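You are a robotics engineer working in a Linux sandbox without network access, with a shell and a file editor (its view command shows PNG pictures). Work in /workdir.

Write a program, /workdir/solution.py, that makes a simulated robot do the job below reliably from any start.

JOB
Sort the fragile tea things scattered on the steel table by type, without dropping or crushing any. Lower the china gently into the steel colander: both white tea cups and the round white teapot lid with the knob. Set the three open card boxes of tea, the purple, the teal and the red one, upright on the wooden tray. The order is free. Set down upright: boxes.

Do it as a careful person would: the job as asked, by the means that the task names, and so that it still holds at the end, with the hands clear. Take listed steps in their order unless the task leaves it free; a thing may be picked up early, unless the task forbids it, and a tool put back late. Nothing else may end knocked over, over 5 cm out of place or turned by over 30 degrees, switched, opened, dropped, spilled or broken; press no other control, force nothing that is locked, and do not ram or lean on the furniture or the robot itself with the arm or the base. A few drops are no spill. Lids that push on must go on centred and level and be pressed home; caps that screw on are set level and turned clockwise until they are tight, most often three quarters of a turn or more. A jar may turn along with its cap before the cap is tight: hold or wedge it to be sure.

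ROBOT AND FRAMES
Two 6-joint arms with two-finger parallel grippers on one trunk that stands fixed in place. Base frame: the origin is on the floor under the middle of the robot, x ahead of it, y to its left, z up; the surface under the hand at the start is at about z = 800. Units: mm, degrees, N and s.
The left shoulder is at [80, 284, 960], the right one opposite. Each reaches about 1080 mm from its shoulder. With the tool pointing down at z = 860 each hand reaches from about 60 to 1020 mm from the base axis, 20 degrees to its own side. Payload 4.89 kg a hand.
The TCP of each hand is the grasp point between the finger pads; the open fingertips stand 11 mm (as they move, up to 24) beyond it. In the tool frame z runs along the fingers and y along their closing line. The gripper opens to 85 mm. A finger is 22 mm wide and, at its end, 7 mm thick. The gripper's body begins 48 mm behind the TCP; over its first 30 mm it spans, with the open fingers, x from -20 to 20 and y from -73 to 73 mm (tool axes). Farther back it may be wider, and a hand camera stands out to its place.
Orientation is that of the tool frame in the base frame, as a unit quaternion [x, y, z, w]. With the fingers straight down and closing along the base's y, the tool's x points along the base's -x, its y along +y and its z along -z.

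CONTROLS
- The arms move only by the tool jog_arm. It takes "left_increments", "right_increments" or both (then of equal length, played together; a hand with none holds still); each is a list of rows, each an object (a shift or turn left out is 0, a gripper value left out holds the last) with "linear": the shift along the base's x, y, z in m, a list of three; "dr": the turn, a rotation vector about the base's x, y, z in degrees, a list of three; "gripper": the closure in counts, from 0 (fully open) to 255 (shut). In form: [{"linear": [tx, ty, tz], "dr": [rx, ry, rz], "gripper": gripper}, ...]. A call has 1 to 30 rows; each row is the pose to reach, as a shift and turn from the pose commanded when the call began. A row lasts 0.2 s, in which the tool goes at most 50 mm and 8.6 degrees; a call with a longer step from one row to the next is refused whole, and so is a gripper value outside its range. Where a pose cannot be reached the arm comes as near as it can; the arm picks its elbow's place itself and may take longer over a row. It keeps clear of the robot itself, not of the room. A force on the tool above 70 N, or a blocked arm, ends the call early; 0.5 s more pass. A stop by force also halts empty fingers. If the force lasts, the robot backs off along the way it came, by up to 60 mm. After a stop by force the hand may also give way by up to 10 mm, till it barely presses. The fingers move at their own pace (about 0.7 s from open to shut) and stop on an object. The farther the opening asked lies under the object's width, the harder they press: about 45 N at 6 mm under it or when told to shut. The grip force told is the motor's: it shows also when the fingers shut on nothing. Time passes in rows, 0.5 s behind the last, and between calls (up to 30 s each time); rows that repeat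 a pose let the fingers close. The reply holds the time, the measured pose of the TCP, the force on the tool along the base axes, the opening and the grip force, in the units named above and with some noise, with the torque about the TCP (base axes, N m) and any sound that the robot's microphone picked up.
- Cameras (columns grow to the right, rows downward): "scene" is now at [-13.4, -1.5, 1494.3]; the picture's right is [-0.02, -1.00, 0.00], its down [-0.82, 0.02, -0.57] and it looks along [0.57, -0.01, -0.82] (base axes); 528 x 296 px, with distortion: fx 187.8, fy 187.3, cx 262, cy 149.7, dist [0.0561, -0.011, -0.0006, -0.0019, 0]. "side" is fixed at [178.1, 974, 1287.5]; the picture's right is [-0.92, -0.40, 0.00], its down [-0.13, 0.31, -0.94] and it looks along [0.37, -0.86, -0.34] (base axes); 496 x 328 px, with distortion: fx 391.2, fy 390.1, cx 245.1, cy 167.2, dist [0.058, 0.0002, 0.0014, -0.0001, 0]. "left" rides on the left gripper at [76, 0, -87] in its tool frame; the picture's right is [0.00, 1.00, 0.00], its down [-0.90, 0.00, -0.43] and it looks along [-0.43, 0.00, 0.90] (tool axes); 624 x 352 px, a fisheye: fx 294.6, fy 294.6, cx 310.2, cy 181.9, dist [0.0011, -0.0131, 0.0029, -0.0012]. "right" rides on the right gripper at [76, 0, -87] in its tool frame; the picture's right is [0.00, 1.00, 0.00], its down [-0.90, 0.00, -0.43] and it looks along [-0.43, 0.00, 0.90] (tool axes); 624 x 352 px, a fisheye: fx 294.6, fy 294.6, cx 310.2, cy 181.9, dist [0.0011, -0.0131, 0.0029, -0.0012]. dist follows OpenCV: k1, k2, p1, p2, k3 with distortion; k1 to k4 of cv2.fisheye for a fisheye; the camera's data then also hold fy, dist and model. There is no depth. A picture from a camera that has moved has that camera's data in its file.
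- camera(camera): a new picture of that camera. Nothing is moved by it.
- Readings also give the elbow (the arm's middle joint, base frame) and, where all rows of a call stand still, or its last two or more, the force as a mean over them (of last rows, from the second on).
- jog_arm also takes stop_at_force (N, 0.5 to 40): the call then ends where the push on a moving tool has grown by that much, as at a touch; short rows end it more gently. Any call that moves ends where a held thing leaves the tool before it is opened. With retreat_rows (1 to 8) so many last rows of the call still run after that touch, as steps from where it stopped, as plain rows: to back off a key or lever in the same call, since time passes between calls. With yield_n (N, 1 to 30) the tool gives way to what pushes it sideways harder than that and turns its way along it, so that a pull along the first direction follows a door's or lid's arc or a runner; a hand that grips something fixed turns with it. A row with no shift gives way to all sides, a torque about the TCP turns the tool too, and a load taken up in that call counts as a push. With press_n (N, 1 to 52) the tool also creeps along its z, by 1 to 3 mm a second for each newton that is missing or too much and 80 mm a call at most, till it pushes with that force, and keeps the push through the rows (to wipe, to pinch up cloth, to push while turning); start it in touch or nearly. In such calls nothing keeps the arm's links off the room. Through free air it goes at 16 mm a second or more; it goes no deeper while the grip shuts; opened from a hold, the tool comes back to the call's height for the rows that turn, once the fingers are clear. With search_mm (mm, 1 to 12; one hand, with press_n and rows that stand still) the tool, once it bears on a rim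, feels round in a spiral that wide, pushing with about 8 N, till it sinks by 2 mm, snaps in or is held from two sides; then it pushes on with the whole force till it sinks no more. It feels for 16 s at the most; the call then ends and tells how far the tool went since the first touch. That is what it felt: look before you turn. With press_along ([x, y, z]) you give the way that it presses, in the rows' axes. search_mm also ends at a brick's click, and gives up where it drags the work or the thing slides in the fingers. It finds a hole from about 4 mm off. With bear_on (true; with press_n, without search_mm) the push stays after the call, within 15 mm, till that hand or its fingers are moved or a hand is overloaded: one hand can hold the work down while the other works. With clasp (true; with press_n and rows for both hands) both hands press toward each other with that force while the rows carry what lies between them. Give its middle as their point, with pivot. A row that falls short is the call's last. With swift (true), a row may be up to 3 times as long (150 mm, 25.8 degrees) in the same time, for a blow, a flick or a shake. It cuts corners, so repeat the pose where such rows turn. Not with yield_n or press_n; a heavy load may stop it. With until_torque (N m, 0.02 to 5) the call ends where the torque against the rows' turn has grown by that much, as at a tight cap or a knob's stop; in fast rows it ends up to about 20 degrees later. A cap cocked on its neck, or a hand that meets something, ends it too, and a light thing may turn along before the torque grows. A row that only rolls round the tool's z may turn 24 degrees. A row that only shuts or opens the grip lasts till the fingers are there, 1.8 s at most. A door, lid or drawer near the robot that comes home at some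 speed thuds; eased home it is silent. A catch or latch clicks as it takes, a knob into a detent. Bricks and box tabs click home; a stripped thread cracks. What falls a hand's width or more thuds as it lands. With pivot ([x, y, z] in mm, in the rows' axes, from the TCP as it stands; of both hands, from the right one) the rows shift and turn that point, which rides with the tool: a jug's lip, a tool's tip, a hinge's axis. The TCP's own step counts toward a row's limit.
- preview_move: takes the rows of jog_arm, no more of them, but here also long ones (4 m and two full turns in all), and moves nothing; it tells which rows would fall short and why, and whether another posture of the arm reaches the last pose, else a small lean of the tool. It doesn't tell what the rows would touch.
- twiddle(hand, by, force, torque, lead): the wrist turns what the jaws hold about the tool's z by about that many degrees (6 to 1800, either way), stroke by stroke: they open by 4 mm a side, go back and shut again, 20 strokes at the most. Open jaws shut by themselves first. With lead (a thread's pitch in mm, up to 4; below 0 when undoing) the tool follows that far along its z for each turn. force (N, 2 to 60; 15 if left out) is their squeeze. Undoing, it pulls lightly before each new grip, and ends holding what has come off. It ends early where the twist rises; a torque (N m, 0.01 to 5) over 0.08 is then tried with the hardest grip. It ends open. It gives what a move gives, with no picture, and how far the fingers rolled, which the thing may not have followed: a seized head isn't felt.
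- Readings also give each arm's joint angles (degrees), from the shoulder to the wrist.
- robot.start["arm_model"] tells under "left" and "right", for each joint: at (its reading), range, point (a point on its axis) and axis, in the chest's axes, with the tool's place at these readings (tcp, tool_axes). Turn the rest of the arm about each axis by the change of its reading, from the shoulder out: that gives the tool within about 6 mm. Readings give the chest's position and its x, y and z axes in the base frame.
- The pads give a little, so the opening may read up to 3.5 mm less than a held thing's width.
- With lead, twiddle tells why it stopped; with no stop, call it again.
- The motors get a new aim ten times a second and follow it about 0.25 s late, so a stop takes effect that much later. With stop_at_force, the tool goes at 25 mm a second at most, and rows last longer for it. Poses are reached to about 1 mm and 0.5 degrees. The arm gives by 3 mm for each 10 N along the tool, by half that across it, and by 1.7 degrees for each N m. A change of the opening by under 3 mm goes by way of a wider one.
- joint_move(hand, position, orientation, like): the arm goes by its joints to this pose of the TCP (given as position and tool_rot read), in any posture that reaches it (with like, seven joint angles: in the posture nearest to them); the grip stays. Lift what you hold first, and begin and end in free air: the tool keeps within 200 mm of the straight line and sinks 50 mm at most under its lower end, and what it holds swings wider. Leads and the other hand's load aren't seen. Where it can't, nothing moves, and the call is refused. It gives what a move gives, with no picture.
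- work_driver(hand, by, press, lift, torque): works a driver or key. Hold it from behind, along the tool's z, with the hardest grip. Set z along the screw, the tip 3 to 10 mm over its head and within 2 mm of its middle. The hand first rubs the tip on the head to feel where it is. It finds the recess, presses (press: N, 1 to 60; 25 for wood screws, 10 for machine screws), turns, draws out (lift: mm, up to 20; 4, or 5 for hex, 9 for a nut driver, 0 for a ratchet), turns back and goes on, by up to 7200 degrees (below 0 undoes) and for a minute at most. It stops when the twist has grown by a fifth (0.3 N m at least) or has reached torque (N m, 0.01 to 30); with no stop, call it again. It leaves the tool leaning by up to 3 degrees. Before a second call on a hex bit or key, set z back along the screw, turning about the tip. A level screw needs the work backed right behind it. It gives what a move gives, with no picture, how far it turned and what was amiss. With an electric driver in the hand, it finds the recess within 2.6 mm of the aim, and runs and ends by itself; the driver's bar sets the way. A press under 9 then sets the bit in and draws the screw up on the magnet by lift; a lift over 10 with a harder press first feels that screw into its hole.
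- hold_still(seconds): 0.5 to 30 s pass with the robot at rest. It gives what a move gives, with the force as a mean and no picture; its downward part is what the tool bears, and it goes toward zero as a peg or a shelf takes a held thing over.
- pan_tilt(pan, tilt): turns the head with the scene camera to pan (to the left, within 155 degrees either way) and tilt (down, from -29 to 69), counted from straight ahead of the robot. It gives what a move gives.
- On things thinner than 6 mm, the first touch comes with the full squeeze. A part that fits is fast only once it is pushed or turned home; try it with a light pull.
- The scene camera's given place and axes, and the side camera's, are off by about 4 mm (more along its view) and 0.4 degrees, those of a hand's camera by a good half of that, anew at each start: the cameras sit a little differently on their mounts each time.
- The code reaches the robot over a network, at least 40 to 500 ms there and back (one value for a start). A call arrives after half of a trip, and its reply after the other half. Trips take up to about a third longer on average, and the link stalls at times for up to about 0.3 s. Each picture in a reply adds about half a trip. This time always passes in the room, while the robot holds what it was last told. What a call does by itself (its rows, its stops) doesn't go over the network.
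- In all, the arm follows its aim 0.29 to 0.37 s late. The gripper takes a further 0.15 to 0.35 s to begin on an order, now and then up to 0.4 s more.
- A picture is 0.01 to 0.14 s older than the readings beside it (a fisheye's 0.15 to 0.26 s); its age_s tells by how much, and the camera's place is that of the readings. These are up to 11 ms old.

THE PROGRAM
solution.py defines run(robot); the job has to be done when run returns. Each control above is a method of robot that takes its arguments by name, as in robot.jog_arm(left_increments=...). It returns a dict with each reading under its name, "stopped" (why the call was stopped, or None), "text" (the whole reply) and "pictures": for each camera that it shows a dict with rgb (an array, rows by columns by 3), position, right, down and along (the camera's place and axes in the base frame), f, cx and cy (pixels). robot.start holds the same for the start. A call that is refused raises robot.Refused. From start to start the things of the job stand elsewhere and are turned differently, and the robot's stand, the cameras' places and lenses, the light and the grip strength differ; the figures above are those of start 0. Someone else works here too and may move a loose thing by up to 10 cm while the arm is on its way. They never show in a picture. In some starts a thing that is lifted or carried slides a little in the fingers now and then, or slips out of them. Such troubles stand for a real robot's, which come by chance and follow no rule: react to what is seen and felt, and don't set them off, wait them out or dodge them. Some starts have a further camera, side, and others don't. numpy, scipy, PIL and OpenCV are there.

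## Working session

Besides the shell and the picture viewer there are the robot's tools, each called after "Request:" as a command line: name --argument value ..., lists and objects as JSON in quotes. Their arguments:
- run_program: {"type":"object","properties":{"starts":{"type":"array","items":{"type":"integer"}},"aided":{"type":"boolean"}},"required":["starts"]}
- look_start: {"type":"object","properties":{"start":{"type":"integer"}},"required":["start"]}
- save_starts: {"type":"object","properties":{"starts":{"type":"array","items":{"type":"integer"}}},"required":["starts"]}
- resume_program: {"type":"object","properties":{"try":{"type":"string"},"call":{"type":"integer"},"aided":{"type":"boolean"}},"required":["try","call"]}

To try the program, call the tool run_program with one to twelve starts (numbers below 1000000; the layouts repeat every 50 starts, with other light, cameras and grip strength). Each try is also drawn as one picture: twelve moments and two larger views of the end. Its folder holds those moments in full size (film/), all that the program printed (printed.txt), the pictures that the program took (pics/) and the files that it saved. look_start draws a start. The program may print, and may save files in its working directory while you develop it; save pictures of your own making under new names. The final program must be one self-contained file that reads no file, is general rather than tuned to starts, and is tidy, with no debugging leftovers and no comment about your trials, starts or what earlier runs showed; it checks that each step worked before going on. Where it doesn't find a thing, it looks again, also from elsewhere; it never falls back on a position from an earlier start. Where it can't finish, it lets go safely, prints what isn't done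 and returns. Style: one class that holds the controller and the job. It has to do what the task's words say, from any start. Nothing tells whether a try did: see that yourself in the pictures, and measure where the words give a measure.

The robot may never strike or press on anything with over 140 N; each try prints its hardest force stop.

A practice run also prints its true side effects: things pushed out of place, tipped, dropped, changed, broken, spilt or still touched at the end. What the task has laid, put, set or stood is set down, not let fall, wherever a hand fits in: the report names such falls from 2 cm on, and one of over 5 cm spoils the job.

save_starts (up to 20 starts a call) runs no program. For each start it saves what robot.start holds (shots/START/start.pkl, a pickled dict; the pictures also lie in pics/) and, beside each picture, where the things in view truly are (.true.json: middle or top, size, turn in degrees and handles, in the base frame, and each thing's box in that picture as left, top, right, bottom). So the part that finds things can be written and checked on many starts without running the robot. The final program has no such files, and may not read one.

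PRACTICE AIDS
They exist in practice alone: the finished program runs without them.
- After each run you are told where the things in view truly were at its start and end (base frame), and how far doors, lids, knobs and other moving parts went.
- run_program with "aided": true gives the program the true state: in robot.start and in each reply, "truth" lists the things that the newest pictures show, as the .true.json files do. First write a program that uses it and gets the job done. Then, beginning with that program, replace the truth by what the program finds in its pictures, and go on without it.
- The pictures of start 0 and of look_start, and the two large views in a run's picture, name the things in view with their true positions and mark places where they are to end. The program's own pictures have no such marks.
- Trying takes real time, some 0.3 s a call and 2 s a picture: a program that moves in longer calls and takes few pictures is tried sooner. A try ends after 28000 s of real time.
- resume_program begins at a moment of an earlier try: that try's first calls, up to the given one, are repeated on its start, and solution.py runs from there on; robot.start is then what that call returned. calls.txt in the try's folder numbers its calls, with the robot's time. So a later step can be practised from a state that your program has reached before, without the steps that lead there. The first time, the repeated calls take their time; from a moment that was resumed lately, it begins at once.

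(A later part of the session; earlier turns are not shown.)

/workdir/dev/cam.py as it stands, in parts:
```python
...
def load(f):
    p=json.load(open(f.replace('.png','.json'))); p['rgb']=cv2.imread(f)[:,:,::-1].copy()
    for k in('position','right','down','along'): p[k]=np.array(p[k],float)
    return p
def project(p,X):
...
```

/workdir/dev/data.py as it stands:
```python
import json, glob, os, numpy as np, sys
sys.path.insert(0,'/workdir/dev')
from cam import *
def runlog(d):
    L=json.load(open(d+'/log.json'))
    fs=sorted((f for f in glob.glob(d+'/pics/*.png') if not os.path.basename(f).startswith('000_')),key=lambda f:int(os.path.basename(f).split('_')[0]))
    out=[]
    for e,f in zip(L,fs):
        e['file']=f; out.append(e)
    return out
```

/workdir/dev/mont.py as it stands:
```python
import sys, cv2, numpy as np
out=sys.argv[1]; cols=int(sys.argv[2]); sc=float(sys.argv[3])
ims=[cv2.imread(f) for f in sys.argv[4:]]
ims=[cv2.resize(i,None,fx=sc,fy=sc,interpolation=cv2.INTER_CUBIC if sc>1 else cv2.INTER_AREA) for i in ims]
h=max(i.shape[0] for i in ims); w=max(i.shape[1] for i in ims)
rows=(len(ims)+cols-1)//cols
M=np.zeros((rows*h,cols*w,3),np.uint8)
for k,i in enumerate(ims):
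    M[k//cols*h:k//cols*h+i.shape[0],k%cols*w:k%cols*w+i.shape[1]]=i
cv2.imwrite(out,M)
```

View /workdir/view/a.png

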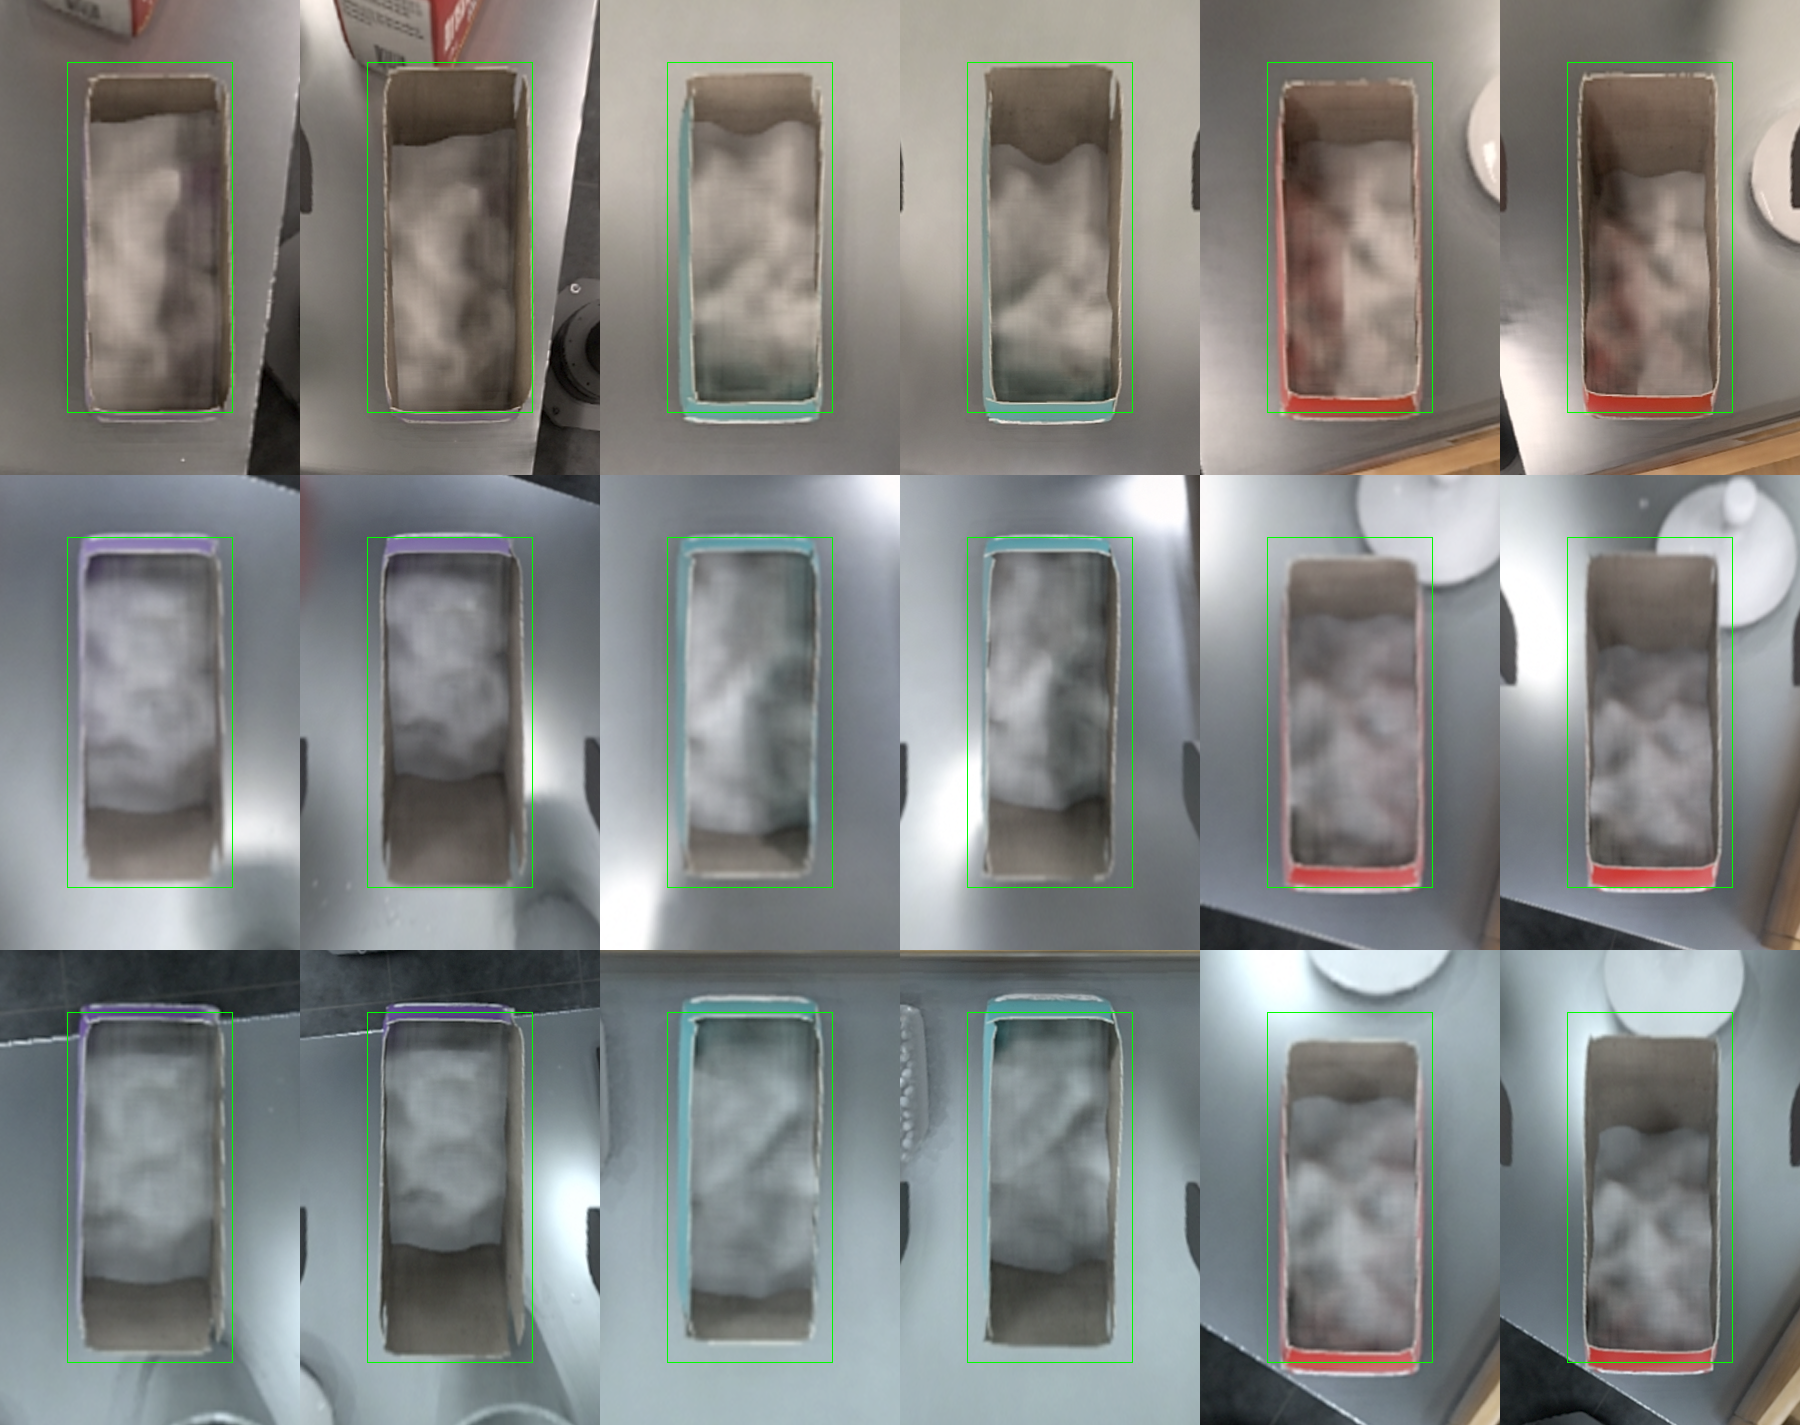

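```bash
cd /workdir; cat > dev/fuse.py <<'E'
import sys; sys.path.insert(0,'dev')
from data import *
L=[e for e in runlog(sys.argv[1]) if e['tag']=='survey']
V=[load(e['file']) for e in L]
res=2
xs=np.arange(300,1250,res); ys=np.arange(-700,850,res)
X,Y=np.meshgrid(xs,ys,indexing='ij')
m=np.zeros((352,624),np.uint8); cv2.circle(m,(310,182),305,255,-1)
cv2.fillPoly(m,[np.array([[40,352],[75,280],[150,255],[180,218],[215,218],[222,275],[205,352]]),np.array([[580,352],[545,280],[470,255],[440,218],[400,218],[395,275],[415,352]])],0)
outs=[]
for z in (869,1000):
    acc=0;W=0;F=0;mx=0
    for p in V:
        P=np.stack([X,Y,np.full(X.shape,z)],-1)
        uv=project(p,P).astype(np.float32)
        im=cv2.remap(p['rgb'][:,:,::-1].astype(np.float32),uv[...,0],uv[...,1],cv2.INTER_LINEAR)
        ok=cv2.erode(cv2.remap(m,uv[...,0],uv[...,1],cv2.INTER_NEAREST),np.ones((7,7)))>0
        d=P-p['position']; w=ok*(-d[...,2]/np.linalg.norm(d,axis=-1))**4
        hp=cv2.GaussianBlur(im,(0,0),.7)-cv2.GaussianBlur(im,(0,0),3)
        g=cv2.Sobel(hp,-1,0,1)/8+1j*cv2.Sobel(hp,-1,1,0)/8
        f=(g*g).sum(-1)/((abs(g)**2).sum(-1)+3*1.0**2)
        F=F+f*w; acc=acc+im*w[...,None]; W=W+w; mx=np.maximum(mx,im.max(-1)*ok)
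    W=W+1e-3
    a=(acc/W[...,None]).astype(np.uint8)
    b=(abs(F/W)*255).astype(np.uint8) if z==869 else np.clip(mx*2,0,255).astype(np.uint8)
    outs.append(np.hstack([a,cv2.cvtColor(b,cv2.COLOR_GRAY2BGR)]))
cv2.imwrite('view/a.png',np.vstack(outs))
E
python3 dev/fuse.py runs/005_start1
```

```text
(no output)
```

View /workdir/view/a.png

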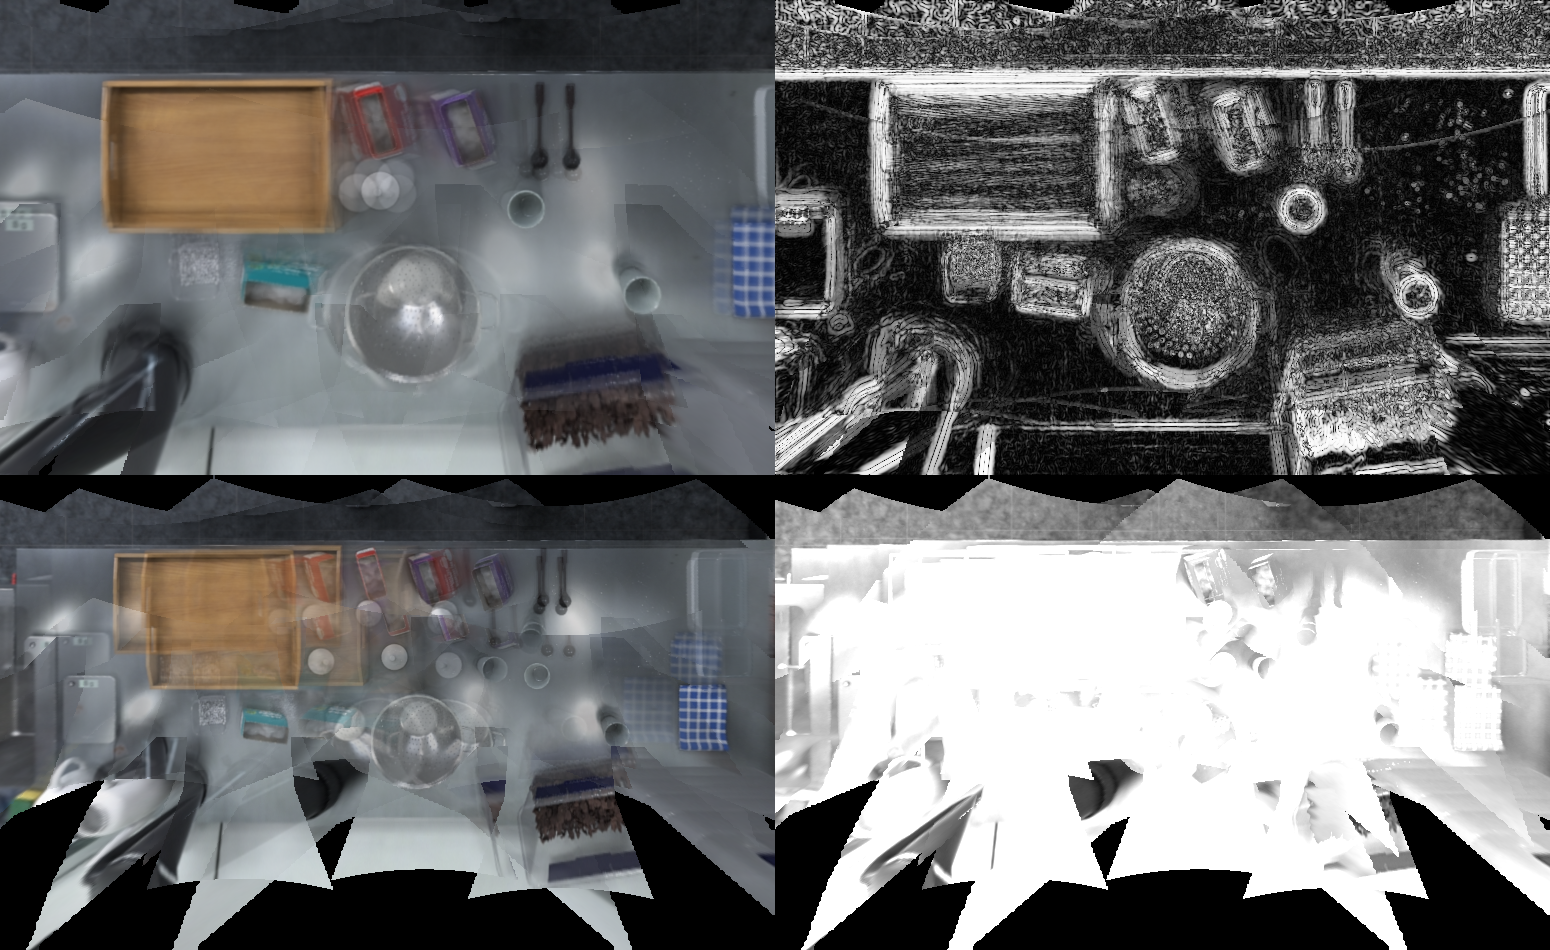

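```bash
cd /workdir; python3 - <<'E'
import pickle, numpy as np, cv2
from scipy.spatial.transform import Rotation as R
for s in range(20):
    d=pickle.load(open(f'shots/{s}/start.pkl','rb'))
    o=[]
    for h in('left','right'):
        p=d['pictures'][h]; r=R.from_quat(d[h+'_tool_rot']).inv()
        g=p['rgb'].max(2); row=g[int(p['cy'])]; 
        ys,xs=np.nonzero(g>12); rad=np.hypot(xs-p['cx'],ys-p['cy'])
        im=p['rgb'][60:200,150:470].astype(np.float32); hp=im-cv2.GaussianBlur(im,(0,0),1)
        o.append(f"{p['rgb'].shape[:2]} f{p['f']} c{p['cx']},{p['cy']} {r.apply(p['position']-d[h+'_position']).round(0)} {r.apply(p['along']).round(2)} rmax {np.percentile(rad,99.9)/p['f']:.2f} med {np.median(im,axis=(0,1))} n {np.median(abs(hp)):.2f}")
    print(s,*o)
for h in('left','right'): print(d['arm_model'][h])
E
python3 dev/mont.py view/a.png 4 0.75 $(for s in $(seq 4 19); do echo shots/$s/pics/000_right.png; done)
```

```text
0 (352, 624) f294.6 c310.2,181.9 [ 75.   1. -86.] [-0.43 -0.    0.9 ] rmax 1.10 med [96. 95. 89.] n 0.59 (352, 624) f294.6 c310.2,181.9 [ 77.   1. -87.] [-0.43  0.    0.9 ] rmax 1.10 med [150. 104.  68.] n 1.04
1 (352, 624) f294.6 c310.2,181.9 [ 75.   0. -86.] [-0.43 -0.    0.9 ] rmax 1.10 med [82. 84. 90.] n 0.78 (352, 624) f294.6 c310.2,181.9 [ 76.   1. -87.] [-0.43 -0.    0.9 ] rmax 1.10 med [112.  98.  84.] n 0.84
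2 (352, 624) f294.6 c310.2,181.9 [ 77.  -0. -86.] [-0.43 -0.    0.9 ] rmax 1.10 med [83. 87. 88.] n 0.67 (352, 624) f294.6 c310.2,181.9 [ 76.  -1. -87.] [-0.43 -0.    0.9 ] rmax 1.10 med [124. 108.  81.] n 0.94
3 (352, 624) f294.6 c310.2,181.9 [ 76.  -1. -86.] [-0.43  0.    0.9 ] rmax 1.10 med [78. 82. 80.] n 0.60 (352, 624) f294.6 c310.2,181.9 [ 74.  -1. -87.] [-0.43  0.    0.9 ] rmax 1.10 med [129. 101.  71.] n 0.65
4 (352, 624) f294.6 c310.2,181.9 [ 76.   1. -86.] [-0.43 -0.    0.9 ] rmax 1.10 med [79. 82. 81.] n 0.62 (352, 624) f294.6 c310.2,181.9 [ 77.  -0. -87.] [-0.43 -0.    0.9 ] rmax 1.11 med [119.  95.  69.] n 0.66
5 (352, 624) f294.6 c310.2,181.9 [ 75.   1. -86.] [-0.43  0.    0.9 ] rmax 1.10 med [84. 92. 99.] n 0.64 (352, 624) f294.6 c310.2,181.9 [ 76.   1. -87.] [-0.43  0.    0.9 ] rmax 1.10 med [129.  99.  69.] n 1.12
6 (352, 624) f294.6 c310.2,181.9 [ 76.   0. -86.] [-0.43 -0.    0.9 ] rmax 1.11 med [80. 88. 94.] n 0.58 (352, 624) f294.6 c310.2,181.9 [ 77.  -0. -87.] [-0.43  0.    0.9 ] rmax 1.10 med [120. 100.  75.] n 0.85
7 (352, 624) f294.6 c310.2,181.9 [ 76.   1. -87.] [-0.43 -0.    0.9 ] rmax 1.11 med [ 93.  99. 108.] n 0.70 (352, 624) f294.6 c310.2,181.9 [ 77.   0. -87.] [-0.43 -0.    0.9 ] rmax 1.10 med [142. 113.  83.] n 0.78
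8 (352, 624) f294.6 c310.2,181.9 [ 75.   1. -86.] [-0.43 -0.    0.9 ] rmax 1.10 med [75. 78. 77.] n 0.53 (352, 624) f294.6 c310.2,181.9 [ 76.   1. -87.] [-0.43  0.    0.9 ] rmax 1.10 med [139. 116.  82.] n 0.98
9 (352, 624) f294.6 c310.2,181.9 [ 75.  -0. -86.] [-0.43  0.    0.9 ] rmax 1.10 med [ 98. 108. 113.] n 0.64 (352, 624) f294.6 c310.2,181.9 [ 75.   1. -87.] [-0.43  0.    0.9 ] rmax 1.10 med [120. 100.  72.] n 0.75
10 (352, 624) f294.6 c310.2,181.9 [ 75.  -0. -86.] [-0.43  0.    0.9 ] rmax 1.10 med [81. 81. 82.] n 0.72 (352, 624) f294.6 c310.2,181.9 [ 75.   1. -87.] [-0.43  0.    0.9 ] rmax 1.10 med [226. 177. 129.] n 1.26
11 (352, 624) f294.6 c310.2,181.9 [ 75.  -1. -86.] [-0.43 -0.    0.9 ] rmax 1.10 med [ 87. 101. 113.] n 0.63 (352, 624) f294.6 c310.2,181.9 [ 74.   0. -87.] [-0.43 -0.    0.9 ] rmax 1.10 med [80. 74. 74.] n 1.13
12 (352, 624) f294.6 c310.2,181.9 [ 75.   0. -86.] [-0.43 -0.    0.9 ] rmax 1.10 med [ 97. 102. 108.] n 0.71 (352, 624) f294.6 c310.2,181.9 [ 76.   1. -87.] [-0.43 -0.    0.9 ] rmax 1.10 med [138. 110.  79.] n 0.92
13 (352, 624) f294.6 c310.2,181.9 [ 75.   1. -86.] [-0.43  0.    0.9 ] rmax 1.10 med [84. 87. 91.] n 0.62 (352, 624) f294.6 c310.2,181.9 [ 76.   1. -87.] [-0.43  0.    0.9 ] rmax 1.10 med [124.  97.  66.] n 0.60
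14 (352, 624) f294.6 c310.2,181.9 [ 76.  -1. -86.] [-0.43 -0.    0.9 ] rmax 1.10 med [80. 85. 95.] n 0.58 (352, 624) f294.6 c310.2,181.9 [ 75.  -1. -87.] [-0.43 -0.    0.9 ] rmax 1.10 med [123. 103.  73.] n 0.98
15 (352, 624) f294.6 c310.2,181.9 [ 75.  -1. -86.] [-0.43  0.    0.9 ] rmax 1.10 med [78. 89. 95.] n 0.61 (352, 624) f294.6 c310.2,181.9 [ 75.   1. -87.] [-0.43  0.    0.9 ] rmax 1.10 med [137. 111.  80.] n 0.71
16 (352, 624) f294.6 c310.2,181.9 [ 76.   1. -86.] [-0.43  0.    0.9 ] rmax 1.10 med [87. 90. 92.] n 0.70 (352, 624) f294.6 c310.2,181.9 [ 77.  -0. -87.] [-0.43  0.    0.9 ] rmax 1.10 med [133.  97.  66.] n 0.63
17 (352, 624) f294.6 c310.2,181.9 [ 76.  -0. -86.] [-0.43  0.    0.9 ] rmax 1.10 med [67. 76. 81.] n 0.65 (352, 624) f294.6 c310.2,181.9 [ 76.  -1. -87.] [-0.43  0.    0.9 ] rmax 1.10 med [143. 114.  84.] n 0.70
18 (352, 624) f294.6 c310.2,181.9 [ 75.   1. -86.] [-0.43 -0.    0.9 ] rmax 1.10 med [ 92.  97. 100.] n 0.81 (352, 624) f294.6 c310.2,181.9 [ 76.   1. -87.] [-0.43 -0.    0.9 ] rmax 1.10 med [139. 116.  86.] n 1.20
19 (352, 624) f294.6 c310.2,181.9 [ 75.   0. -86.] [-0.43 -0.    0.9 ] rmax 1.10 med [88. 93. 95.] n 0.77 (352, 624) f294.6 c310.2,181.9 [ 76.   2. -87.] [-0.43 -0.    0.9 ] rmax 1.10 med [131. 106.  76.] n 0.86
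{'at': [-2.99, -10.53, 0.0, 86.32, 75.8, 90.0, -2.99], 'range': [[-170.0, 170.0], [-95.0, 112.0], [0.0, 0.0], [2.0, 164.0], [-66.0, 273.0], [-170.0, 170.0], [-175.0, 175.0]], 'point': [[60.0, 420.0, 0.0], [67.2, 282.2, 0.0], [67.2, 282.2, 0.0], [-17.2, 409.0, 417.8], [362.3, 428.8, 514.1], [368.9, 302.0, 514.1], [468.8, 307.2, 414.1]], 'axis': [[0.0, 0.0, -1.0], [-0.0522, 0.9986, 0.0], [0.0, 0.0, 0.0], [-0.0522, 0.9986, 0.0], [0.0522, -0.9986, 0.0], [0.9986, 0.0522, 0.0002], [-0.0002, 0.0, 1.0]], 'slides': [False, False, False, False, False, False, False], 'tcp': [468.8, 307.2, 272.1], 'tool_axes': [[-1.0, 0.0, -0.0002], [0.0, 1.0, 0.0], [0.0002, 0.0, -1.0]]}
{'at': [19.26, -3.53, 0.0, 86.56, 83.11, 90.01, 19.25], 'range': [[-170.0, 170.0], [-95.0, 112.0], [0.0, 0.0], [2.0, 164.0], [-66.0, 273.0], [-170.0, 170.0], [-175.0, 175.0]], 'point': [[60.0, -420.0, 0.0], [14.5, -289.7, 0.0], [14.5, -289.7, 0.0], [33.0, -422.0, 424.2], [400.3, -293.7, 471.7], [358.4, -173.8, 471.7], [452.9, -140.7, 371.9]], 'axis': [[0.0, 0.0, 1.0], [-0.3299, 0.944, 0.0], [0.0, 0.0, 0.0], [-0.3299, 0.944, 0.0], [0.3299, -0.944, 0.0], [-0.944, -0.3299, -0.0013], [0.0012, 0.0003, -1.0]], 'slides': [False, False, False, False, False, False, False], 'tcp': [453.1, -140.7, 229.8], 'tool_axes': [[-1.0, -0.0001, -0.0012], [-0.0001, 1.0, 0.0003], [0.0012, 0.0003, -1.0]]}
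```

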